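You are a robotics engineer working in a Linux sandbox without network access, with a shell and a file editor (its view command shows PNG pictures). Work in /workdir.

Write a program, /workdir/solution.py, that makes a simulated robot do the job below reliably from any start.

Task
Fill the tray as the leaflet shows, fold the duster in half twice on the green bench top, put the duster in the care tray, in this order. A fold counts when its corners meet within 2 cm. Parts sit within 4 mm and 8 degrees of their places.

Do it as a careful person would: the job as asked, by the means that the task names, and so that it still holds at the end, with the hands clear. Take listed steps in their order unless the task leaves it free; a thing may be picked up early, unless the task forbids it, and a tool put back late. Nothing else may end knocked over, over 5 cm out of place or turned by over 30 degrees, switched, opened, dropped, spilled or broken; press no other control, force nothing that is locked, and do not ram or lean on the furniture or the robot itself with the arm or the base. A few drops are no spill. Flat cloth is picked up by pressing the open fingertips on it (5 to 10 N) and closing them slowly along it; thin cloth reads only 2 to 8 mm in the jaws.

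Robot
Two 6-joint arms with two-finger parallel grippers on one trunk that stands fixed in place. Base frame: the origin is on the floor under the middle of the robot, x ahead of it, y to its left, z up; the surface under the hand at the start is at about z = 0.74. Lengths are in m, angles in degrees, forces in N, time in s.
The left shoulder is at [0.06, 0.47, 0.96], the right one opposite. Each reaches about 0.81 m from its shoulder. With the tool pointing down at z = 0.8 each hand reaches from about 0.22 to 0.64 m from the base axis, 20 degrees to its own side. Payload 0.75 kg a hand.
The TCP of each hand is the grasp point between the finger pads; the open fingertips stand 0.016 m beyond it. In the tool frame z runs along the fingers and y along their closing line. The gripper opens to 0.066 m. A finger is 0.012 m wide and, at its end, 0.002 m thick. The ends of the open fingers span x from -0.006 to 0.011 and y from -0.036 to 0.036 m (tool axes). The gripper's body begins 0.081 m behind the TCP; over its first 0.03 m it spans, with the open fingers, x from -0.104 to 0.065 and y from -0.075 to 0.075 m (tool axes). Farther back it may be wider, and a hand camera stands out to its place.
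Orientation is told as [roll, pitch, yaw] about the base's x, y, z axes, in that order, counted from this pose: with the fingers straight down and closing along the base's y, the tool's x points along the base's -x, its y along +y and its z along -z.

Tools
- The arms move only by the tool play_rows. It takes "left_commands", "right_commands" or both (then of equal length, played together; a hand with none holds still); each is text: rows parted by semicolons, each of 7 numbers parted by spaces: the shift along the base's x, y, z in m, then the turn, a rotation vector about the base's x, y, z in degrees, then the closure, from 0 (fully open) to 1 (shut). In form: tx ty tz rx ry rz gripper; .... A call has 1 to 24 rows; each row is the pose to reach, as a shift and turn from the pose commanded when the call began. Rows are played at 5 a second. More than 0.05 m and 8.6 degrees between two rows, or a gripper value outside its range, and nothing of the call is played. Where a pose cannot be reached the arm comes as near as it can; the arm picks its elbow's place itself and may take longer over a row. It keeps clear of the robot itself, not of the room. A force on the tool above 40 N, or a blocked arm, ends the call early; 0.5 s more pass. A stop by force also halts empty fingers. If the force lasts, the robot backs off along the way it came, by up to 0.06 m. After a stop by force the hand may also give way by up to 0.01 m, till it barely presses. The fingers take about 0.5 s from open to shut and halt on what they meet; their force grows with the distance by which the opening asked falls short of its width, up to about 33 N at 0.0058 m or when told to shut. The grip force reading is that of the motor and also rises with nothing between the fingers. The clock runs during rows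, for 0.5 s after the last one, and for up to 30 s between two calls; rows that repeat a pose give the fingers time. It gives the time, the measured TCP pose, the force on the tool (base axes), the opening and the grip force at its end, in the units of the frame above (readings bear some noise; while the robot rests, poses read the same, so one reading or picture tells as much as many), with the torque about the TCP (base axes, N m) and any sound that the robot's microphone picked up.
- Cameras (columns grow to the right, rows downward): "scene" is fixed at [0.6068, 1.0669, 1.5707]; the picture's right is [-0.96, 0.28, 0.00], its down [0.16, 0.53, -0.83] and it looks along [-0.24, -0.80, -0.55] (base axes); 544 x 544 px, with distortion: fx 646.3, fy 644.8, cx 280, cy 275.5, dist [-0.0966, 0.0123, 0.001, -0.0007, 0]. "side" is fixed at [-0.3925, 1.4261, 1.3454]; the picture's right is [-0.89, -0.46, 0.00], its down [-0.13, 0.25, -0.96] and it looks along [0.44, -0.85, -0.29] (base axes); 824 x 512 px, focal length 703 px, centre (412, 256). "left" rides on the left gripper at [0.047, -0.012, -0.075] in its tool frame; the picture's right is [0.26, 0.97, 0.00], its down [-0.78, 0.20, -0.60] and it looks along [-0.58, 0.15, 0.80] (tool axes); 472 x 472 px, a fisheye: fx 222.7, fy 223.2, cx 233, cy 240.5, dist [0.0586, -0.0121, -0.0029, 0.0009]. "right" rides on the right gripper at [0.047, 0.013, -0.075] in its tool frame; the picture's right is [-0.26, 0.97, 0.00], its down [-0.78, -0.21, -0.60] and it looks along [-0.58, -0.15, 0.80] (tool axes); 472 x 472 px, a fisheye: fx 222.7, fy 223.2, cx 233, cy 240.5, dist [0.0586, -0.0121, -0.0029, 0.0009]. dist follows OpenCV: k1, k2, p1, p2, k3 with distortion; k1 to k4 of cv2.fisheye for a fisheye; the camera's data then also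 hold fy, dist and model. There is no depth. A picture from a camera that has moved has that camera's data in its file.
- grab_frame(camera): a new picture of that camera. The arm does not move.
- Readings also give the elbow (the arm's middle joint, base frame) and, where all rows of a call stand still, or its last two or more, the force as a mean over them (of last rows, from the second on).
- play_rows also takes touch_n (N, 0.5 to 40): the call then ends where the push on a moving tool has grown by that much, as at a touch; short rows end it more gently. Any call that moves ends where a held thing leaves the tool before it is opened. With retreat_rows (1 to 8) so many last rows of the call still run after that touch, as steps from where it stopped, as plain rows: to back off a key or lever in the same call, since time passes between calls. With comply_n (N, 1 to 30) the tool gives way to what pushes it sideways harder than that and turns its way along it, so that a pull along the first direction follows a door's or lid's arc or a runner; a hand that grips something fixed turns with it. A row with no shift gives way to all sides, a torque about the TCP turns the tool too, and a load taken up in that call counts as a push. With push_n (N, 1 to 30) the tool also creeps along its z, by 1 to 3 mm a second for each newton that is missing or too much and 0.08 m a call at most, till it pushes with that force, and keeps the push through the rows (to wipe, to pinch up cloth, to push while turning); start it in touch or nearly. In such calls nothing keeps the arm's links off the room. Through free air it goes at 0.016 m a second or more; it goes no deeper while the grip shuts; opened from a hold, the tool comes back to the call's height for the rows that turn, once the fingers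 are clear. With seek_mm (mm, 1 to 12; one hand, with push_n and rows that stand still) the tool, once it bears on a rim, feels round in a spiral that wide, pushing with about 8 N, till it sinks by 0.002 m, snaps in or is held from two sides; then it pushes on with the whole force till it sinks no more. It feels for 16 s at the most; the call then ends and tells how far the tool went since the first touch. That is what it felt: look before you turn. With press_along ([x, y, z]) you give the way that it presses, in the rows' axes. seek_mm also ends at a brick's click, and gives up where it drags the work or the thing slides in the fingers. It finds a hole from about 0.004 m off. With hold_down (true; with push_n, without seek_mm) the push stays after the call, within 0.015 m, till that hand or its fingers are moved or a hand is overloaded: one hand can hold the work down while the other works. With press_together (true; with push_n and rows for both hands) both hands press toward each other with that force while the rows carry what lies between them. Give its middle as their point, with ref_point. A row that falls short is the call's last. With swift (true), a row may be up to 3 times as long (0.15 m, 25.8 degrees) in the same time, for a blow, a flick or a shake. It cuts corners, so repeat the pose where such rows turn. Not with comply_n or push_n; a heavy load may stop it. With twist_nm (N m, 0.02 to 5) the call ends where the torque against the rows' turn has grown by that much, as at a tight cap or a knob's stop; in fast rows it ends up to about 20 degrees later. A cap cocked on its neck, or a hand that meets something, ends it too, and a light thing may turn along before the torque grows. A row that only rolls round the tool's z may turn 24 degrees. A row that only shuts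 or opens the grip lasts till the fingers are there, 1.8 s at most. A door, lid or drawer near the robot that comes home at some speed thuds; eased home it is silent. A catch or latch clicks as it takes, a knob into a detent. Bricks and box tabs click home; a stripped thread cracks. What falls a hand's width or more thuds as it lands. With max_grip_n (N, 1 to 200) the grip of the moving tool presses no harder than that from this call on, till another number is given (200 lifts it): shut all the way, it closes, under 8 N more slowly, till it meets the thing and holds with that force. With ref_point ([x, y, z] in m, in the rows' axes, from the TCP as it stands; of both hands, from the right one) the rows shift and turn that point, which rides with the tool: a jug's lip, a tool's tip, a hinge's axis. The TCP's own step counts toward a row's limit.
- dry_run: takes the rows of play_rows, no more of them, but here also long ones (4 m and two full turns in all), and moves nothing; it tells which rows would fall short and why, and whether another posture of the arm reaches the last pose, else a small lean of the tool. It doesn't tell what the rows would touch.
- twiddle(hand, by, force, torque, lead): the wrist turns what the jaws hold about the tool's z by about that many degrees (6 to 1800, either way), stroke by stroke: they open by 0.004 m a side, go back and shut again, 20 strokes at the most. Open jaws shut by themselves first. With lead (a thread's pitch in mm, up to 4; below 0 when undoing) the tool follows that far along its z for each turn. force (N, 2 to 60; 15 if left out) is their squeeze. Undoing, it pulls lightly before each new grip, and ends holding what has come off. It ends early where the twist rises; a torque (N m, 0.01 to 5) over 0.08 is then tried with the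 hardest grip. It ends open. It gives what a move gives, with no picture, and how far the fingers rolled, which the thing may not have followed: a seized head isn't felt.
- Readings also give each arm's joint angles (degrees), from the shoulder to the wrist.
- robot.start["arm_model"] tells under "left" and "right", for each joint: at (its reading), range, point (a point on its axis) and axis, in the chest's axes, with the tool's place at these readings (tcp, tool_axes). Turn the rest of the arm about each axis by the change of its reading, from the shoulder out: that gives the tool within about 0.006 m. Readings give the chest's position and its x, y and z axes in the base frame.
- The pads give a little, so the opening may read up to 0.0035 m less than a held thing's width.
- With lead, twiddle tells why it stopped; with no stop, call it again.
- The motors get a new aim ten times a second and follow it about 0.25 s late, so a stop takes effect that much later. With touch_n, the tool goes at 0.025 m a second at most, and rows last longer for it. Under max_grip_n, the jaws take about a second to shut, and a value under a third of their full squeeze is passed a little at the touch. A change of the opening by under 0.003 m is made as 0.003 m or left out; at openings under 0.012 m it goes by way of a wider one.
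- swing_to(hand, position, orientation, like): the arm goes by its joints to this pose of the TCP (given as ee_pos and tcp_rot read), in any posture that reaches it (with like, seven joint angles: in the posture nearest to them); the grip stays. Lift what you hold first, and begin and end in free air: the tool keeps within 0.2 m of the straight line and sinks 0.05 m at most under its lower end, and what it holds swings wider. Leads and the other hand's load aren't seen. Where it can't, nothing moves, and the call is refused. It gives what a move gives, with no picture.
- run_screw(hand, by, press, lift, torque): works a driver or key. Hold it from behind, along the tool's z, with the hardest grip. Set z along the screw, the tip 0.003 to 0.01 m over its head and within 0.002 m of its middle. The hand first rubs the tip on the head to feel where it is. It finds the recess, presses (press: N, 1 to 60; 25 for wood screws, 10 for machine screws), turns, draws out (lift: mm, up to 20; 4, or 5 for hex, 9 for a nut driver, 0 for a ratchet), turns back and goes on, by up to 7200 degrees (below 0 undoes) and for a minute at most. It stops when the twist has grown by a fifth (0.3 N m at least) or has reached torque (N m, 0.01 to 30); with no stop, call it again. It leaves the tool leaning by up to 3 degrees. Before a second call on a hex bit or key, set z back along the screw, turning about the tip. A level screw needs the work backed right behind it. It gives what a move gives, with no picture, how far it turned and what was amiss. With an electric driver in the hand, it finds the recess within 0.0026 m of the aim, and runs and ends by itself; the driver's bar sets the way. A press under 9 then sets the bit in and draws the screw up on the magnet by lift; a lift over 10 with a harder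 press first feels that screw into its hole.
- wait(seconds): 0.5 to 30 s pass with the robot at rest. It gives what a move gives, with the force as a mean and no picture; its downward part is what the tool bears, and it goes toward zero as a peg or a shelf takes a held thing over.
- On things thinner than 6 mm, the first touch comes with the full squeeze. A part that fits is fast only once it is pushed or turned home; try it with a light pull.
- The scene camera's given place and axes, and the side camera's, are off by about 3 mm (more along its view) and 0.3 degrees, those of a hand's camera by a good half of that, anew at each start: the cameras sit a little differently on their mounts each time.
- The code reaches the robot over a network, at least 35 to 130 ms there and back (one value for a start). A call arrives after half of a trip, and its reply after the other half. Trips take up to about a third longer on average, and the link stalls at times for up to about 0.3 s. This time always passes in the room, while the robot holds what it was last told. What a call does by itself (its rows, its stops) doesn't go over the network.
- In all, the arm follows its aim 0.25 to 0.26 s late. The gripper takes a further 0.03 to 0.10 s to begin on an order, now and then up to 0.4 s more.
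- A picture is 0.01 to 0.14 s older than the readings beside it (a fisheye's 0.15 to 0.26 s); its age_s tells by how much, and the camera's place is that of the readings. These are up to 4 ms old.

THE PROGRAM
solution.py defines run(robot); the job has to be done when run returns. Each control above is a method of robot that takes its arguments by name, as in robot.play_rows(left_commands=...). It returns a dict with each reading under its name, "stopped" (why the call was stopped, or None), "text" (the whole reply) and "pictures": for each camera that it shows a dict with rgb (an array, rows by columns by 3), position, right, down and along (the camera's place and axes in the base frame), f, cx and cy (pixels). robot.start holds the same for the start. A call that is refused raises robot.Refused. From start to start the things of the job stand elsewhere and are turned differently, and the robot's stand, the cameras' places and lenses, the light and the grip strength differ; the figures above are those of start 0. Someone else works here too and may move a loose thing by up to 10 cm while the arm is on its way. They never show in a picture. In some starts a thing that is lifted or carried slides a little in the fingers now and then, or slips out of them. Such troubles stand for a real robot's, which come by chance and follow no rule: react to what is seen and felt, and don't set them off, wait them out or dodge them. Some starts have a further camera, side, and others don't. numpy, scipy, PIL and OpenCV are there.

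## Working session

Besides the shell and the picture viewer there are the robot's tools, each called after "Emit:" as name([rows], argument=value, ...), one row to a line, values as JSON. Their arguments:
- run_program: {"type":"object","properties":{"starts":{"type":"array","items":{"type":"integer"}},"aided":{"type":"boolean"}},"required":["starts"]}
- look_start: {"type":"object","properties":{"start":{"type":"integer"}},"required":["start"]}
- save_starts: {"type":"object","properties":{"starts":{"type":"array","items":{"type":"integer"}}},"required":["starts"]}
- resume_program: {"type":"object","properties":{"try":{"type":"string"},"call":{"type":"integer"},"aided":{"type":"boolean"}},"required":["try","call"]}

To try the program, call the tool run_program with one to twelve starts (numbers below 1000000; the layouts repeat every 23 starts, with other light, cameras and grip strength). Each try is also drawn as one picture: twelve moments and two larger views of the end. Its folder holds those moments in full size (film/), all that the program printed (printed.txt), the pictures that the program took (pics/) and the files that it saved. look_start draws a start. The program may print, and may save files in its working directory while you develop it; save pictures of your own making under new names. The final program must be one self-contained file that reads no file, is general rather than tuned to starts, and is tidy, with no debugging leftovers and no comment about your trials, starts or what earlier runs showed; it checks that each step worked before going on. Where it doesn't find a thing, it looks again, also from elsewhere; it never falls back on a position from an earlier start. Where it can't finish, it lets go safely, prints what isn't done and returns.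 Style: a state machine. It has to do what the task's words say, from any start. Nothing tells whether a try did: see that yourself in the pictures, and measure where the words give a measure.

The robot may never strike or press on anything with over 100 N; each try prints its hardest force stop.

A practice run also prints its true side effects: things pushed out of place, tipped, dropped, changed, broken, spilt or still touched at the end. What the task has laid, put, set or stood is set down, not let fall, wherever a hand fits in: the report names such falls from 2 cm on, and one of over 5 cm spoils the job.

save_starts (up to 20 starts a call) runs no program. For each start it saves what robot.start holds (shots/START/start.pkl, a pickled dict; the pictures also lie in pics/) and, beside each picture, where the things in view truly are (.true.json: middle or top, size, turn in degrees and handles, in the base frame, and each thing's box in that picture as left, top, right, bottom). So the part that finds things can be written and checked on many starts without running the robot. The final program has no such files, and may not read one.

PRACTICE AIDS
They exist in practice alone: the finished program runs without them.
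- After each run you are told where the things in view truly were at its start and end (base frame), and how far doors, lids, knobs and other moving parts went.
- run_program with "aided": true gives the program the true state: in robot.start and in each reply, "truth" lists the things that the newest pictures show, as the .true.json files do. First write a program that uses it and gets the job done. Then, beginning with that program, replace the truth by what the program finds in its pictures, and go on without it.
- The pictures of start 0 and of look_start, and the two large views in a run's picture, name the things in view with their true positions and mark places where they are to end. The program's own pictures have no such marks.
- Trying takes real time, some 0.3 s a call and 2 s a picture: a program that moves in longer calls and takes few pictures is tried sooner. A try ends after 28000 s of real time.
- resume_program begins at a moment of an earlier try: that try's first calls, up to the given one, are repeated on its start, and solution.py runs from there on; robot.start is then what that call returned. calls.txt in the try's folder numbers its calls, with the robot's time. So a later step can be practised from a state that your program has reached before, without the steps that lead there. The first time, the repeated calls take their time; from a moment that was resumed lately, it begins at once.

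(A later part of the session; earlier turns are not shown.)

```bash
cd /workdir; cat src/s4_parts.py
```

```text
# ---------------------------------------------------------------- the states

class State(Enum):
    SURVEY = auto()
    CHOOSE = auto()
    SEARCH = auto()
    RETRIEVE = auto()
    PICK = auto()
    RELAY = auto()
    INSERT = auto()
    CHECK = auto()
    INSPECT = auto()
    REGROUP = auto()
    SPREAD = auto()
    DRAG = auto()
    HANG = auto()
    SMOOTH = auto()
    SLIDE = auto()
    FOLD = auto()
    PEEL = auto()
    REVIEW = auto()
    STOW = auto()
    CONFIRM = auto()
    UNPACK = auto()
    RECOVER = auto()
    DONE = auto()


class Filling:
    """Puts the parts into their pockets. Only the right hand reaches the tray, so the left one hands parts on by the bench."""

    # Where each hand looks from: x, y, height, yaw and lean.
    VIEWS = {"left": [(0.33, 0.42, 0.21, -15, 0), (0.52, 0.44, 0.21, 25, 10), (0.50, 0.24, 0.23, -45, 10),
                      (0.32, 0.25, 0.18, 15, -5), (0.33, 0.08, 0.21, -60, 0), (0.44, 0.03, 0.23, -20, 20)],
             "right": [(0.42, 0.0, 0.23, 25, 15), (0.33, -0.14, 0.19, 55, 0), (0.45, -0.27, 0.25, 0, 0), (0.38, -0.5, 0.25, -25, 0)]}

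    def __init__(self, body, site):
        self.body, self.site = body, site
        self.arm, self.mark, self.grasp = body.left, None, None
        self.fallen = None        # the frame of a part that is to be retrieved
        self.direct = False       # whether the planned grasp suits the pocket
        self.searches = self.tries = 0

    @property
    def part(self):
        return TRAY.POCKETS[self.site.steps[0]][0]

    @property
    def missing(self):
        """Whether fewer parts of the next kind are known to stand on the bench than the leaflet asks for."""
        return sum(mark.shape is self.part for mark in self.site.parts) < self.site.wanted.count(self.part)

    def tour(self, arm, shift=(0, 0), turned=0):
        self.body.park(self.body.other(arm))
        for x, y, height, yaw, lean in self.VIEWS[arm.side]:
            self.body.move({arm: [raised(arm.pose, 0.145), (tool(at(np.add((x, y), shift), height), yaw + turned, lean), FULL_OPEN)]}, rest=1)
            yield

    def survey(self):
        """Finds the things, and with them how the hands truly stand."""
        body, site = self.body, self.site
        for arm in body.arms:
            for _ in self.tour(arm):
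                if not arm.camera_shift.any():
                    shift = body.picture(arm).camera_shift()
                    arm.camera_shift = arm.camera_shift if shift is None else shift
                site.look(arm, hunt=arm is body.right and not site.tray and arm.pos[1] < -0.2)
        if not site.tray:
            raise Setback("the tray was not found")
        for x, height, yaw in ((0.08, 0.15, 30), (-0.03, 0.2, -20)):
            body.travel(body.right, tool(apply(site.tray.frame, [x, 0, height]), yaw, 5))
            site.look(body.right, hunt=True)
        return State.CHOOSE

    def opening(self, part):
        return min(FULL_OPEN, 2 * part.radius + 0.026)

    @staticmethod
    def room(hand, opening, obstacles):
        """How far the open gripper keeps from the obstacles, up to an ample distance."""
        near = obstacles[np.linalg.norm(obstacles[:, :2] - hand[:2, 3], axis=1) < 0.2]
        points = apply(hand, Fingers(opening).bulk())[:, None]
        aside = np.linalg.norm(points[..., :2] - near[:, :2], axis=2) - near[:, 2]
        return np.maximum(aside, points[..., 2] - BENCH_Z - near[:, 3]).min(initial=0.025)

    def grasps(self, arm, pos, leans, obstacles):
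        """The grasps of the part that stands at pos, as far as in reach, best first: the room round the fingers, and the pose."""
        rated = []
        for rank, lean in enumerate(leans):
            for side in range(-75, 76, 15):
                yaw = arm.azimuth(pos) + side
                hand = tool(pos + UP * self.part.grip + 0.003 * along(yaw), yaw, lean)
                if arm.reaches(hand) and arm.reaches(shifted(hand, UP * 0.1)):
                    room = self.room(hand, self.opening(self.part), obstacles)
                    rated.append((room - 0.00006 * abs(side) - 0.003 * rank, room, hand))
        return [r[1:] for r in sorted(rated, key=lambda r: -r[0])]

    def pocket_lean(self):
        """The least lean with which the right hand reaches the pocket."""
        seat = self.site.tray.frame @ TRAY.seat(self.site.steps[0])
        hand = lambda lean: seat @ tool(UP * (self.part.grip + 0.05), 0, lean)
        return next((lean for lean in range(0, 35, 5) if self.body.right.reaches(hand(lean))), 35)

    def choose(self):
        """Picks the next part of the leaflet, a hand and a grasp."""
        body, site = self.body, self.site
        if not site.steps:
            return State.CONFIRM if site.stowed else State.INSPECT
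        if self.missing:
            return State.SEARCH
        self.mark = mark = max((m for m in site.parts if m.shape is self.part), key=lambda m: (min(m.quality, 0.5), -m.pos[1]))
        leans = (15, 25, 35, 45, 0, 55)
        options = [(min(room, 0.012) + bonus, arm, hand, bonus > 0)
                   for arm, choice, bonus in ((body.right, [self.pocket_lean()], 0.005), (body.left, leans, 0), (body.right, leans, -0.002))
                   for room, hand in self.grasps(arm, mark.pos, choice, site.obstacles(mark))]
        for _, self.arm, self.grasp, self.direct in sorted(options, key=lambda o: -o[0])[:25]:
            body.park(body.other(self.arm))
            if body.can_reach(self.arm, self.grasp):
                return State.PICK
        raise Setback(f"the {self.part.name} is out of reach")

    def views(self, sign):
        """Pictures of the bench and the tray, first by the hand that worked last."""
        body, site = self.body, self.site
        yield site.look(self.arm)[0]
        for arm in (self.arm, body.other(self.arm)):
            if arm is body.right:
                body.park(body.left)
                yield site.view_tray(0.04, 20 * sign)
                yield site.view_tray(-0.06, -20 * sign)
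            for _ in self.tour(arm, (0.02 * sign, 0.04 * sign), 20 * sign):
                yield site.look(arm)[0]

    def search(self):
        """Looks for a missing part, each time from other places; it may have fallen over or into the tray."""
        self.searches += 1
        seat = self.site.tray.frame @ TRAY.seat(self.site.steps[0])
        for picture in self.views((-1) ** self.searches):
            if not self.missing:
                return State.CHOOSE
            self.fallen = self.site.find_fallen(picture, self.part)
            if self.fallen is not None:
                seated = dist(self.fallen[:2, 3], seat[:2, 3]) < 0.006 and tilt(self.fallen) < 45
                return State.CHECK if seated and self.searches % 2 else State.RETRIEVE
        raise Setback(f"the {self.part.name} was not found")

    def fallen_grasps(self, frame):
        """The grasps of a fallen part, best first: hand, pose, the width between the jaws, and whether it can be stood up from there.

        To stand it up, the fingers slant toward its foot; otherwise it is first taken to a better place."""
        part, obstacles, options = self.part, self.site.obstacles(seated=True), []
        top, breadth = heading(frame[:3, 2]), 2 * part.radius
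        holds = [(top + spin, lean, breadth, part.grip - 0.008) for spin in (0, 180) for lean in (0, 15, 30)]
        holds += [(top + spin, lean, part.height, part.height / 2) for spin in (90, -90) for lean in (0, 15) if part.height < FULL_OPEN - 0.01]
        holds += [(top, -35, breadth, part.grip - 0.006)] * bool(self.site.from_tray(frame[None, :2, 3])[0] > 0)
        for arm in self.body.arms:
            if tilt(frame) < 45:
                options += [(room, arm, hand, breadth, True) for room, hand in self.grasps(arm, frame[:3, 3], (15, 25, 35, 45), obstacles)[:3]]
                continue
            for yaw, lean, width, height in holds:
                hand = tool(apply(frame, UP * height) + 0.003 * along(yaw), yaw, lean)
                hand = hand @ pose(-UP * max(0.0, TIP + (0.002 - part.radius) / np.cos(np.radians(lean))))
                if abs(wrap(yaw - arm.azimuth(hand[:3, 3]))) < (150 if lean < 0 else 100) and arm.reaches(hand) and arm.reaches(shifted(hand, UP * 0.08)):
                    room = self.room(hand, min(FULL_OPEN, width + 0.022), obstacles)
                    merit = 0.02 * (lean < 0 and room > 0.006) - 0.004 * (width != breadth) - 0.00005 * abs(lean)
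                    options.append((min(room, 0.012) + merit, arm, hand, width, lean < 0))
        return [option[1:] for option in sorted(options, key=lambda option: -option[0])]

    def retrieve(self):
        """Picks up a fallen part."""
        body, site, part = self.body, self.site, self.part
        for _ in range(4):
            planned = self.fallen
            for self.arm, grasp, width, stands in self.fallen_grasps(planned):
                body.park(body.other(self.arm))
                above = tool(grasp[:3, 3] + UP * 0.15, self.arm.azimuth(grasp[:3, 3]), 10)
                body.travel(self.arm, above)
                if body.can_reach(self.arm, grasp):
                    break
            else:
                raise Setback(f"the {part.name} is out of reach")
            body.travel(self.arm, raised(grasp, 0.1), level=0.1)
            self.fallen = site.find_fallen(site.look(self.arm)[0], part)
            if self.fallen is None:
                return State.CHOOSE
            miss = offset(planned, self.fallen)
            if dist(miss[:3], 0) < 0.012 and dist(miss[3:], 0) < 15:
                grasp = self.fallen @ inverse(planned) @ grasp
                body.go({self.arm: [(shifted(grasp, UP * 0.06), min(FULL_OPEN, width + 0.022))]}, step=0.02)
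                self.seize(grasp, self.fallen, width, 0.02 + part.radius + (part.height - part.grip) * (tilt(planned) < 45))
                site.load.lying, self.direct = not stands, False
                self.carry([shifted(site.load.pose, UP * 0.05)], step=0.015)
                return State.RELAY
        raise Setback(f"the {part.name} does not keep still")

    def still_there(self, planned):
        """Looks whether the chosen part stands where the grasp was planned."""
        seen = [m for m in self.site.look(self.arm)[1] if m.shape is self.part and dist(m.pos, planned) < 0.012]
        if seen:
            self.mark = seen[0]
        return bool(seen)

    def pick(self):
        body, site, arm, part = self.body, self.site, self.arm, self.part
        planned, back = self.mark.pos, along(heading(self.grasp[:3, 1]) + 90)
        body.travel(arm, shifted(self.grasp, UP * (part.height - part.grip + 0.08) + 0.01 * back))
        seen = self.still_there(planned)
        if seen or self.mark in site.parts:
            above = shifted(self.grasp, self.mark.pos - planned + UP * (part.height - part.grip + TIP + 0.012))
            body.go({arm: [(above, self.opening(part))]}, step=0.02, rest=1)
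            seen = self.still_there(planned)
        if not seen:
            site.parts = [m for m in site.parts if m is not self.mark]
            body.go({arm: [raised(arm.pose, 0.17)]}, rest=1)
            site.look(arm)
            return State.CHOOSE
        grasp = shifted(self.grasp, self.mark.pos - planned)
        site.parts.remove(self.mark)
        self.seize(grasp, pose(self.mark.pos), 2 * part.radius, part.height - part.grip + TIP + 0.005)
        self.carry([shifted(site.load.pose, UP * 0.035)], step=0.015)
        site.look(arm)
        return State.INSERT if self.direct else State.RELAY

    def seize(self, grasp, frame, width, clearance):
        """Comes down gently on the part in this frame, from so far above the grasp, and shuts the fingers on it."""
        body, arm, part = self.body, self.arm, self.part
        body.come_down(arm, shifted(grasp, UP * clearance), within=0.002, tries=3)
        if not body.move({arm: [shifted(grasp, UP * 0.008)]}, step=0.005, touch_n=6):
            body.move({arm: [shifted(grasp, UP * 0.001)]}, step=0.004, touch_n=6)
        if tilt(frame) > 45 and arm.pos[2] > grasp[2, 3] + 0.001:
            body.move({arm: [shifted(grasp, -UP * 0.002)]}, step=0.003, touch_n=6)
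        if dist(arm.pos, grasp[:3, 3]) > 0.007:
            raise Setback(f"the fingers met something at the {part.name}")
        body.grip({arm: 0}, rest=3)
        if tilt(frame) < 45:
            frame = pose(frame[:3, 3], turn(UP * (heading(grasp[:3, 1]) - 90)))
        frame = inverse(arm.pose) @ frame
        frame[1, 3] *= width == part.height
        self.site.load = Load(arm, part, frame, width)
        if abs(arm.width - width + 0.001) > 0.005:
            raise Setback(f"the fingers missed the {part.name}")

    def carry(self, frames, **options):
        """Takes the held part through these poses."""
        load = self.site.load
        self.body.go({load.arm: [load.hand_for(frame) for frame in frames]}, rest=1, **options)
        if not load.gripped:
            raise Setback(f"the {load.part.name} slipped out of the fingers")

    def carry_over(self, frames):
        """Carries the part to these poses in turn, just clear of all that stands in the way."""
        load, obstacles = self.site.load, self.site.obstacles()
        frames = [load.pose if tilt(load.pose) > 45 else pose(load.pose[:3, 3], turn(UP * heading(load.pose[:3, 0])))] + frames
        aside = np.min([from_line(obstacles[:, :2], a[:2, 3], b[:2, 3]) for a, b in zip(frames, frames[1:])], axis=0) - obstacles[:, 2]
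        reach = load.part.radius + 0.025 + 0.6 * np.maximum(obstacles[:, 3] - 0.03, 0)
        level = obstacles[aside < reach, 3].max(initial=0.005) + 0.03
        self.carry([raised(frame, level) for frame in frames], step=0.03)

    def resting(self, spot):
        """The held part's pose on the bench at a spot. One that cannot be stood up yet lies across the arm's way."""
        load = self.site.load
        outward = load.arm.azimuth(spot)
        if not load.lying:
            return pose(spot, turn(UP * outward))
        frames = [pose(spot + UP * load.part.radius, turn(UP * (outward + side)) @ LYING) @ pose(-UP * load.part.height / 2) for side in (90, -90)]
        return max(frames, key=lambda frame: frame[:3, 2] @ load.pose[:3, 2] - 3 * load.hand_for(frame)[:3, 0] @ along(outward))

    def free_spot(self):
        """A pose for the held part on the bare bench, where its hand can leave it and it can be taken on."""
        site, load, right = self.site, self.site.load, self.body.right
        x, y = site.CELLS.T
        spots, obstacles = site.CELLS[site.bare & (x > 0.275) & (x < 0.5) & (y > -0.35) & (y < 0.2)], site.obstacles(seated=True)
        taken = np.vstack([obstacles[:, :3], np.c_[site.CELLS, 0 * x][~site.bare & (x < 0.6) & (np.abs(y + 0.07) < 0.36)]])
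        room = (np.linalg.norm(spots[:, None] - taken[:, :2], axis=2) - taken[:, 2]).min(axis=1) - load.part.radius
        score = np.minimum(room, 0.06) - 0.05 * np.linalg.norm(spots - load.pose[:2, 3], axis=1)
        lean = self.pocket_lean()
        for spot in map(at, spots[[i for i in np.argsort(-score) if room[i] > 0.01]]):
            frame = self.resting(spot)
            hand, onward = load.hand_for(frame), tool(spot + UP * (load.part.grip + 0.1), right.azimuth(spot), lean)
            if load.arm.reaches(load.hand_for(raised(frame, 0.11))) and load.arm.stretch(hand) > 0.25:
                suits = any(option[3] for option in self.fallen_grasps(frame)[:1]) if load.lying else right.stretch(onward) < right.LONGEST - 0.012
                if suits and self.room(hand, load.opening, obstacles) > 0.003:
                    return frame
        raise Setback("there is no free spot on the bench")

    def relay(self):
        """Puts the held part down where it can be taken on."""
        site, load = self.site, self.site.load
        for _ in range(3):
            spot = self.free_spot()
            self.carry_over([spot])
            site.look(load.arm)
            if from_line(site.obstacles()[:, :2], spot[:2, 3], spot[:2, 3]).min() > load.part.radius + 0.02:
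                break
        self.set_down(spot)
        site.look(load.arm)
        return State.CHOOSE

    def set_down(self, spot):
        body, site, load = self.body, self.site, self.site.load
        self.carry([shifted(spot, UP * 0.03), shifted(spot, UP * 0.012)], step=0.015)
        for _ in range(3):
            body.move({load.arm: [load.hand_for(shifted(spot, -UP * 0.008))]}, step=0.004, touch_n=4)
            if load.pose[2, 3] < spot[2, 3] + 0.004:
                break
        self.let_go(load.opening)

    def let_go(self, width):
        body, load = self.body, self.site.load
        body.grip({load.arm: width}, rest=2)
        self.site.load = None
        rise = load.part.height - load.part.grip + TIP + 0.03
        body.shift({load.arm: [UP * h for h in np.linspace(0, rise, 7)[1:]]})
        body.go({load.arm: [(raised(load.arm.pose, 0.145), FULL_OPEN)]}, rest=1)

    def seat(self):
        """Looks for the tray, from higher up if need be, and gives the pose of the part in its pocket."""
        site = self.site
        site.look(self.body.right)
        if site.tray_seen is not None:
            return site.tray_seen @ TRAY.seat(site.steps[0])
        for back in (0.08, 0.16):
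            self.carry([raised(site.load.pose, 0.12), pose(apply(site.tray.frame, [0.11 - back, 0, 0.18]))])
            site.look(self.body.right, hunt=True)
            if site.tray_seen is not None:
                return None
        raise Setback("the tray is not in sight")

    def insert(self):
        body, site, load = self.body, self.site, self.site.load
        arm = load.arm
        hover = shifted(site.tray.frame @ TRAY.seat(site.steps[0]), UP * 0.05)
        if dist(load.pose[:2, 3], hover[:2, 3]) > 0.02:
            self.carry_over([shifted(hover, -0.09 * site.tray.frame[:3, 0])])
        self.carry([hover], step=0.02)
        for attempt in range(4):
            seat = self.seat()
            if seat is None or dist(seat[:2, 3], load.pose[:2, 3]) > 0.02:
                return State.INSERT
            if attempt and dist(apply(inverse(seat), load.pose[:3, 3])[:2], 0) < 0.0007 + 0.0002 * attempt:
                break
            body.come_down(arm, load.hand_for(seat @ pose(UP * (TRAY.DEPTH + 0.004))))
        site.tray_touched = True
        rest = lambda: apply(inverse(seat), load.pose[:3, 3])[2]
        body.shift({arm: [-seat[:3, 2] * depth for depth in np.arange(0.004, rest() + 0.009, 0.004)]}, touch_n=5)
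        self.tries += 1
        if rest() > 0.0075 and load.gripped and self.tries % 3 == 0:
            body.grip({arm: 0}, rest=3, push_n=8, seek_mm=3)
        if rest() > 0.0075 or not load.gripped:
            body.shift({arm: [UP * 0.015, UP * 0.03, UP * 0.04]})
            raise Setback(f"the {load.part.name} did not go into its pocket")
        self.tries = 0
        self.let_go(min(FULL_OPEN, 2 * load.part.radius + 0.0105))
        return State.CHECK

    def is_seated(self, picture, step):
        seat = self.site.tray_seen @ TRAY.seat(step)
        fit = picture.fit(Sunk(TRAY.POCKETS[step][0]), seat, [0.002, 0.002, 0.004, 3, 3, 0.01], (5, 3, 2), picture.clear)
        miss = inverse(seat) @ fit.frame
        return fit.good(0.5, 15) and dist(miss[:3, 3], 0) < 0.004 and tilt(miss) < 6

    def unseated(self, steps):
        """Looks into the pockets of these steps; gives those in which no part stands."""
        site, arm, left = self.site, self.body.right, list(steps)
        self.body.park(self.body.left)
        for step in steps:
            x, y = TRAY.POCKETS[step][1]
            for back, aside, yaw in ((0.035, 0, 0), (0.06, -0.03, 25), (0.02, 0.03, -25)):
                if step in left:
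                    self.body.travel(arm, site.tray.frame @ tool([x - back, y + aside, 0.135], yaw, 10), level=0.13)
                    picture, _ = site.look(arm, hunt=True)
                    left = [other for other in left if site.tray_seen is None or not self.is_seated(picture, other)]
        return left

    def check(self):
        """Looks whether the part stands in its pocket."""
        step, self.arm = self.site.steps.pop(0), self.body.right
        if self.unseated([step]):
            self.site.steps.insert(0, step)
            raise Setback(f"the {self.part.name} does not stand in its pocket")
        return State.CHOOSE

    def inspect(self):
        """Looks whether all parts still stand in their pockets."""
        site, self.arm = self.site, self.body.right
        site.steps = self.unseated(site.filled)
        if site.steps:
            raise Setback(f"the {self.part.name} no longer stands in its pocket")
        return State.DONE if site.stowed else State.SPREAD

    def regroup(self):
        """After a setback: goes on with a part that is still held, or clears the hands and looks again."""
        body, site, load = self.body, self.site, self.site.load
        if load and load.gripped and abs(load.arm.width - load.width) < 0.006:
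            body.move({load.arm: [load.hand_for(raised(load.pose, 0.055))]}, step=0.02)
            return State.INSERT if self.direct else State.RELAY
        site.load = None
        if load and load.gripped:
            body.grip({load.arm: FULL_OPEN}, rest=2)
        for arm in body.arms:
            body.move({arm: [raised(arm.pose, 0.17), (raised(arm.pose, 0.17), FULL_OPEN)]}, step=0.025, rest=1)
        site.look(self.arm)
        return State.CHOOSE if site.tray else State.SURVEY

    def leave(self):
        """Puts down a part that is still held."""
        load = self.site.load
        if load and load.gripped:
            spot = self.free_spot()
            self.carry_over([spot])
            self.set_down(spot)
```

```bash
cd /workdir; cat src/s3b_outline.py src/s4b_handling.py src/s9_main.py
```

```text
# ---------------------------------------------------------------- the duster as it lies

SIDE = 0.288                      # the duster's side


class Tip:
    """A point of the outline that may be one of the duster's corners."""

    def __init__(self, ring, index):
        around = np.roll(ring, -index, axis=0)
        self.index, self.pos = index, at(around[0])
        self.angles = [wrap(heading(around[-n] - around[0]) - heading(around[n] - around[0]) - 180) + 180 for n in (6, 12, 25)]
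        self.inward = heading(unit(around[15] - around[0]) + unit(around[-15] - around[0]))
        self.bent = sum(from_line(side, side[0], side[-1]).max() for side in (around[3:30], around[-30:-3]))
        near, middle, _ = self.angles
        self.odds = np.exp(-(max(near - 105, 0) / 25) ** 2 - (max(middle - 97, 0) / 20) ** 2) / (1 + (self.bent / 0.012) ** 2)


class Outline:
    """The duster's outline, put together from pictures. Its ring runs anticlockwise."""

    STEP, FIRST = 0.002, np.array([0.14, -0.7])
    GRID = np.stack(np.meshgrid(np.arange(0.14, 0.82, STEP), np.arange(-0.7, 0.66, STEP), [BENCH_Z + 0.002]), axis=-1)[:, :, 0]

    def __init__(self, pictures, floor=0.0):
        sums, weights = np.zeros(self.GRID.shape), np.full(self.GRID.shape[:2], 1e-9)
        for picture in pictures:
            pixels = picture.pixels(self.GRID + UP * floor)
            weight = sample(picture.open, pixels) * (0.3 / np.linalg.norm(self.GRID - picture.pos, axis=2)) ** 6
            likes = np.dstack([picture.like(COLOUR[name]) for name in ("cloth", "bench", "wood")])
            sums, weights = sums + weight[..., None] * sample(likes, pixels), weights + weight
        cloth, bench, wood = np.moveaxis(sums, 2, 0) / weights
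        votes = cloth - np.maximum(np.maximum(bench, wood), 0.25)
        self.known = weights > 0.01
        mask = np.uint8((votes > 0) & self.known)
        contours, _ = cv2.findContours(cv2.morphologyEx(mask, cv2.MORPH_CLOSE, np.ones((3, 3))), cv2.RETR_EXTERNAL, cv2.CHAIN_APPROX_NONE)
        contour = max(contours, key=cv2.contourArea, default=np.zeros((1, 1, 2), np.int32))
        self.area = cv2.contourArea(contour) * self.STEP ** 2
        self.found = self.area > 0.006
        if self.found:
            self.mask = cv2.drawContours(0 * mask, [contour], 0, 1, -1)
            self.middle = at(self.GRID[self.mask > 0].mean(axis=0))
            self.unseen = self.GRID[(cv2.dilate(self.mask, np.ones((5, 5))) > 0) & ~self.known]
            self.ring = self.trace(contour[:, 0] if cv2.contourArea(contour, True) > 0 else contour[::-1, 0], votes)
            self.corners, self.stray = self.quad()
            self.points = np.array([at(self.ring[(self.ring @ (c - self.middle)[:2]).argmax()]) for c in self.corners])
            self.sides = np.linalg.norm(self.points - np.roll(self.points, -1, axis=0), axis=1)
            self.diagonals = np.linalg.norm(self.points[:2] - self.points[2:], axis=1)

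    def trace(self, cells, votes):
        """Evenly spaced points along the line where the votes change sign."""
        votes = cv2.GaussianBlur(votes.astype(np.float32), (0, 0), 0.7)
        field, points = np.dstack([votes, *np.gradient(votes)[::-1]]), cells.astype(float)
        for _ in range(2):
            vote, slope = np.split(sample(field, points), [1], axis=1)
            points -= np.clip(vote * slope / ((slope ** 2).sum(axis=1, keepdims=True) + 0.01), -0.6, 0.6)
        points = sum(np.roll(points, n, axis=0) for n in (-1, 0, 0, 1)) / 4 * self.STEP + self.FIRST
        run = np.cumsum(np.linalg.norm(points - np.roll(points, 1, axis=0), axis=1))
        return np.stack([np.interp(np.arange(0, run[-1], self.STEP), run, c, period=run[-1]) for c in points.T], axis=1)

    def tips(self):
        ahead, behind = (np.roll(self.ring, n, axis=0) - self.ring for n in (-8, 8))
        sharp = (unit(ahead) * unit(behind)).sum(axis=1) - 2 * (ahead[:, 0] * behind[:, 1] < ahead[:, 1] * behind[:, 0])
        peak = sharp >= np.max([np.roll(sharp, n) for n in range(-10, 11)], axis=0)
        return [Tip(self.ring, i) for i in np.flatnonzero(peak & (sharp > -0.87))]

    def bow(self, one, other):
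        """How far the outline strays from a straight line between two tips."""
        ring, steps = np.roll(self.ring, -one.index, axis=0), (other.index - one.index) % len(self.ring)
        return min(from_line(part, ring[0], ring[steps]).max() for part in (ring[:steps + 1], ring[steps:]))

    def quad(self):
        """Four corners that span the outline, anticlockwise, and how far the outline strays from their sides."""
        corners = cv2.boxPoints(cv2.minAreaRect(self.ring.astype(np.float32))).astype(float)
        corners = corners[np.argsort([heading(c - self.middle[:2]) for c in corners])]
        for _ in range(3):
            away = np.array([from_line(self.ring, a, b) for a, b in zip(corners, np.roll(corners, -1, axis=0))])
            lines = []
            for i in range(4):
                own = self.ring[away.argmin(axis=0) == i]
                if len(own) < 10:
                    return np.array([at(c) for c in corners]), 1.0
                dx, dy, x, y = cv2.fitLine(own.astype(np.float32), cv2.DIST_L1, 0, 1e-4, 1e-3)[:, 0]
                lines.append(np.cross([x, y, 1], [x + dx, y + dy, 1]))
            meets = np.cross(np.roll(lines, 1, axis=0), lines)
            corners = meets[:, :2] / (meets[:, 2:] + 1e-12)
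        return np.array([at(c) for c in corners]), float(away.min(axis=0).max())

    def side(self, facing):
        """The ends of the side that faces nearest to a heading."""
        ends = zip(self.corners, np.roll(self.corners, -1, axis=0))
        return min(ends, key=lambda side: abs(wrap(heading(side[1] - side[0]) - 90 - facing)))

    def misfit(self, length, breadth):
        """How far the four sides and the diagonals are from those of a rectangle."""
        sides = np.linalg.norm(self.corners - np.roll(self.corners, 1, axis=0), axis=1)
        skew = abs(dist(*self.corners[::2]) - dist(*self.corners[1::2])) / 2
        return max(skew, min(np.abs(np.roll(sides, n) - [length, breadth] * 2).max() for n in (0, 1)))

    def notches(self):
        """The ends of the stretches where the outline falls back behind its convex hull."""
        hull = np.sort(cv2.convexHull(self.ring.astype(np.float32), returnPoints=False)[:, 0])
        parts = [np.roll(self.ring, -a, axis=0)[:(b - a) % len(self.ring) + 1] for a, b in zip(hull, np.roll(hull, -1))]
        return [(at(part[0]), at(part[-1])) for part in parts if from_line(part, part[0], part[-1]).max() > 0.0012]

    def gape(self, facing):
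        """How far apart the corners of the twice folded duster are, whose last crease faces a heading.

        A corner out of place leaves a notch beside the others, blunts their tip, or makes the stack too long or too broad."""
        start, corner = self.side(facing + 90)
        frame = pose(corner, turn(UP * heading(start - corner)))
        x, y = (local := (self.ring - frame[:2, 3]) @ frame[:2, :2]).T
        near, far = local[(x < 0.05) & (y > -0.06)], x[(x > 0.1) & (np.abs(y + 0.035) < 0.015)]
        if not len(near) or not len(far):
            return np.inf
        inner, outer = (near[(near @ along(way)[:2]).argmax()] for way in (110, 160))
        notches = [dist(a, b) + 0.007 for a, b in self.notches() if max(dist(a, corner), dist(b, corner)) < 0.045]
        return max([1.25 * dist(inner, outer), np.median(far) - outer[0] - SIDE / 2 + 0.003, -y[x < outer[0] + 0.06].min() - SIDE / 2 + 0.003] + notches)

    def measure(self, start, end):
        """A side that should run from start to end: the frame at its true middle, with x along it and y inward."""
        half, frame = dist(start, end) / 2, pose((start + end) / 2, turn(UP * heading(end - start)))
        x, y = ((self.ring - frame[:2, 3]) @ frame[:2, :2]).T
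        ends = [x[(np.abs(x - sign * half) < 0.022) & (np.abs(y - 0.027) < 0.015)] for sign in (-1, 1)]
        flanks = [y[(np.abs(x - place) < 0.018) & (np.abs(y) < 0.022)] for place in (0.028 - half, 0, half - 0.028)]
        if min(map(len, ends + flanks)) < 8:
            return None
        first, middle, last = map(np.median, flanks)
        return frame @ pose([sum(map(np.median, ends)) / 2, middle, 0], turn(UP * heading([2 * half - 0.056, last - first])))


# ---------------------------------------------------------------- hands on cloth

FINGERTIPS = pose([0.0035, 0, TIP])   # the point between the fingers' ends, in the tool's frame
DOWN = [0, 0, -1]


def fingertips(arm):
    return (arm.pose @ FINGERTIPS)[:3, 3]


def over(spot, yaw, lean=0.0, toward=None):
    """The TCP pose that has the fingertips at this spot."""
    return tool(spot, yaw, lean, toward) @ inverse(FINGERTIPS)


def clash(one, other):
    """Whether the grippers' bodies would touch in these two poses."""
    low, high = np.array([-0.104, -0.075, -0.14]), np.array([0.065, 0.075, -0.081])
    box = np.stack(np.meshgrid(*np.linspace(low, high, 6).T), axis=-1).reshape(-1, 3)
    points = apply(inverse(one) @ other, box)
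    return bool(((points > low - 0.01) & (points < high + 0.01)).all(axis=1).any())


class Handling:
    """The ways in which the fingers work on cloth that lies on the bench."""

    PUSH = 10

    def __init__(self, body):
        self.body, self.misses = body, 0

    def press(self, hands, opening, push=PUSH):
        """Sets the fingertips on the cloth, both hands at once so that neither drags it from under the other."""
        body = self.body
        body.go({arm: [raised(arm.pose, 0.08), (shifted(hand, UP * 0.06), opening), shifted(hand, UP * 0.03)]
                 for arm, hand in hands.items()}, rest=1)
        for arm, hand in hands.items():
            body.come_down(arm, shifted(hand, UP * 0.016), within=0.0012, tries=4)
        body.shift({arm: [UP * (hand[2, 3] - arm.pos[2]) * share for share in (0.3, 0.6, 0.8, 1)] for arm, hand in hands.items()})
        self.level(hands, push)

    def level(self, arms, push):
        """Rolls each pressing hand till the torque shows that its two fingers share the load."""
        def roll(arm):
            return np.degrees(np.arcsin(arm.pose[2, 1]))

        axes = {arm: unit(np.cross(arm.pose[:3, 1], UP)) for arm in arms}
        steps = {arm: np.clip(-roll(arm), -8, 8) for arm in arms}
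        for _ in range(8):
            self.body.shift({arm: [np.r_[0, 0, 0, axes[arm] * steps[arm]]] * 3 for arm in arms}, push_n=push, press_along=DOWN)
            pressing = {arm: arm.force[2] > push - 3 for arm in arms}
            for arm in arms:
                uneven = -(arm.torque @ axes[arm]) / (max(arm.force[2], 3) * (arm.width / 2 + 0.003))
                side = np.sign(uneven) * (abs(uneven) > 0.4 and pressing[arm] and arm.width > 0.025)
                steps[arm] = -side * np.clip(side * roll(arm), 0.3, 8)
            if all(pressing.values()) and not any(steps.values()):
                break

    def stroke(self, arms, opening, push, drift=None):
        """Takes the fingers slowly to an opening while they press; each hand may drift by some step meanwhile."""
        for _ in range(3):
            count = int(max(abs(opening - arm.width) for arm in arms) / 0.008) + 1
            rows = {arm: [(shifted(arm.reading, share * (drift[arm] if drift else 0)), arm.width + share * (opening - arm.width))
                          for share in np.r_[np.arange(1, count + 1) / count, 1]] for arm in arms}
            if not self.body.play(rows, push_n=push, press_along=DOWN):
                break
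            drift = None

    def bear(self, arms, push, rows):
        self.body.shift({arm: [np.zeros(3)] * rows for arm in arms}, push_n=push, press_along=DOWN)

    def pinch(self, hands, opening, push=PUSH, neat=False):
        """Gathers a ridge of cloth between the fingers and lifts it a little. A neat ridge is a single, thin one.

        The joints' friction can pass for a push, so each miss makes the next pinch firmer."""
        push = min(push + 3 * self.misses, 20)
        self.press(hands, opening, push)
        self.stroke(hands, 0, push)
        for _ in range(2 * neat):
            if any(arm.width > 0.004 for arm in hands):
                self.bear(hands, 2, 4)
            if all(arm.width < 0.004 for arm in hands):
                break
            self.bear(hands, push, 4)
            self.stroke(hands, opening, push)
            self.stroke(hands, 0, push)
        self.lift(hands, 0.03)
        self.misses = 0 if all(self.holds(arm) for arm in hands) else self.misses + 1
        if self.misses:
            raise Setback("the fingers missed the duster")

    def lift(self, arms, height):
        self.body.shift({arm: [UP * h for h in np.linspace(0, height, int(height / 0.02) + 2)[1:]] for arm in arms})

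    @staticmethod
    def holds(arm):
        return 0.0005 < arm.width < 0.025

    def carry(self, paths, **options):
        self.body.go(paths, **{"step": 0.02, "rest": 1, **options})
        if not all(self.holds(arm) for arm in paths):
            raise Setback("the duster slipped out of the fingers")

    def stretch(self, most):
        """Draws the hands apart till the cloth between them is taut, or to the most it can be; gives the span then."""
        left, right = self.body.arms
        for _ in range(5):
            across = fingertips(left) - fingertips(right)
            slack = most - dist(across, 0)
            if slack < 0.003 or (right.force - left.force) @ unit(across) > 15:
                break
            steps = np.outer(np.linspace(0, slack / 2 + 0.001, int(slack / 0.016) + 3)[1:], unit(across))
            self.body.shift({left: steps, right: -steps}, touch_n=7)
        return dist(fingertips(left), fingertips(right))

    def release(self, arms, opening=0.04, away=np.zeros(3)):
        """Opens the fingers and takes them up; on the way they may tip the ridge over that they held."""
        self.body.grip({arm: opening for arm in arms}, rest=2)
        self.body.shift({arm: [UP * h + away * min(h, 0.03) for h in (0.008, 0.016, 0.028, 0.05, 0.08)] for arm in arms})

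    def draw_apart(self, hands, length):
        """Draws the cloth longer between the shut fingertips of both hands."""
        body, (one, other) = self.body, hands
        body.go({arm: [raised(arm.pose, 0.1), (shifted(hand, UP * 0.06), 0.004), shifted(hand, UP * 0.015)] for arm, hand in hands.items()}, rest=1)
        body.shift({arm: [(hand[:3, 3] - arm.pos) * share for share in (0.5, 1)] for arm, hand in hands.items()})
        self.bear(hands, 8, 5)
        across = fingertips(one) - fingertips(other)
        for _ in range(4):
            slack = length + dist(across, 0) - dist(fingertips(one), fingertips(other))
            if slack < 0.002:
                break
            steps = np.outer([0.3, 0.6, 1, 1], unit(across) * slack / 2)
            body.shift({one: steps, other: -steps}, push_n=8, press_along=DOWN)
        self.lift(hands, 0.06)

    def slide(self, arm, middle, target, turned):
        """Shifts and turns lying cloth under the open fingertips."""
        self.press({arm: over(middle, arm.azimuth(middle) - turned / 2, 24)}, FULL_OPEN)
        goal = nudged(arm.pose, np.r_[(target - fingertips(arm))[:2], 0, 0, 0, turned])
        for _ in range(6):
            miss = offset(arm.pose, goal) * [1, 1, 0, 0, 0, 1]
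            if dist(miss[:2], 0) < 0.012 and abs(miss[5]) < 5:
                break
            share = 1 / max(1, abs(miss[5]) / 45, dist(miss[:2], 0) / 0.12)
            self.body.move({arm: [nudged(arm.pose, miss * share * s) for s in (0.33, 0.67, 1)]}, step=0.012, swing=5, push_n=self.PUSH, press_along=DOWN)
            self.level([arm], self.PUSH)
        self.lift([arm], 0.06)


# ---------------------------------------------------------------- the state machine

class Job:
    """Each state is a method of its name that does one step, checks it, and gives the next state."""

    SETBACKS = 12                 # the most that may happen without a part or a fold getting done
    PATIENCE = 3000               # seconds on the robot's clock

    def __init__(self, robot):
        self.body = Body(robot)
        self.site = Site(self.body)
        self.filling, self.folding = Filling(self.body, self.site), Folding(self.body, self.site)
        self.handlers = {state: getattr(worker, state.name.lower()) for state in State for worker in (self.filling, self.folding)
                         if hasattr(worker, state.name.lower())}

    def run(self):
        state, setbacks = State.SURVEY, 0
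        while state is not State.DONE and setbacks < self.SETBACKS and self.body.clock < self.PATIENCE:
            try:
                last, state = state, self.handlers[state]()
                setbacks *= last not in (State.CHECK, State.FOLD)
            except (Setback, ValueError, LookupError, cv2.error) as setback:
                print(f"{state.name.lower()}: {str(setback)[:100]}")
                setbacks += 1
                state = State.REGROUP if hasattr(self.filling, state.name.lower()) else State.RECOVER
        self.finish(state is State.DONE)

    def finish(self, done):
        """Lets go of what is held, takes the hands clear, and tells how far the job got."""
        body, site = self.body, self.site
        steps = [] if done else [self.filling.leave] if site.steps else [self.folding.recover]
        for step in steps + [lambda arm=arm: body.park(arm) for arm in body.arms]:
            try:
                step()
            except Setback as setback:
                print(f"finish: {str(setback)[:100]}")
        undone = [f"the {TRAY.POCKETS[step][0].name} is not in its pocket" for step in site.steps]
        undone += ["the duster is not folded twice"] * (self.folding.folds < 2) + ["the duster is not in the tray"] * (not site.stowed)
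        print("Done." if done else "Not done: " + ("; ".join(undone) or "the last checks did not pass") + ".")


def run(robot):
    Job(robot).run()
```

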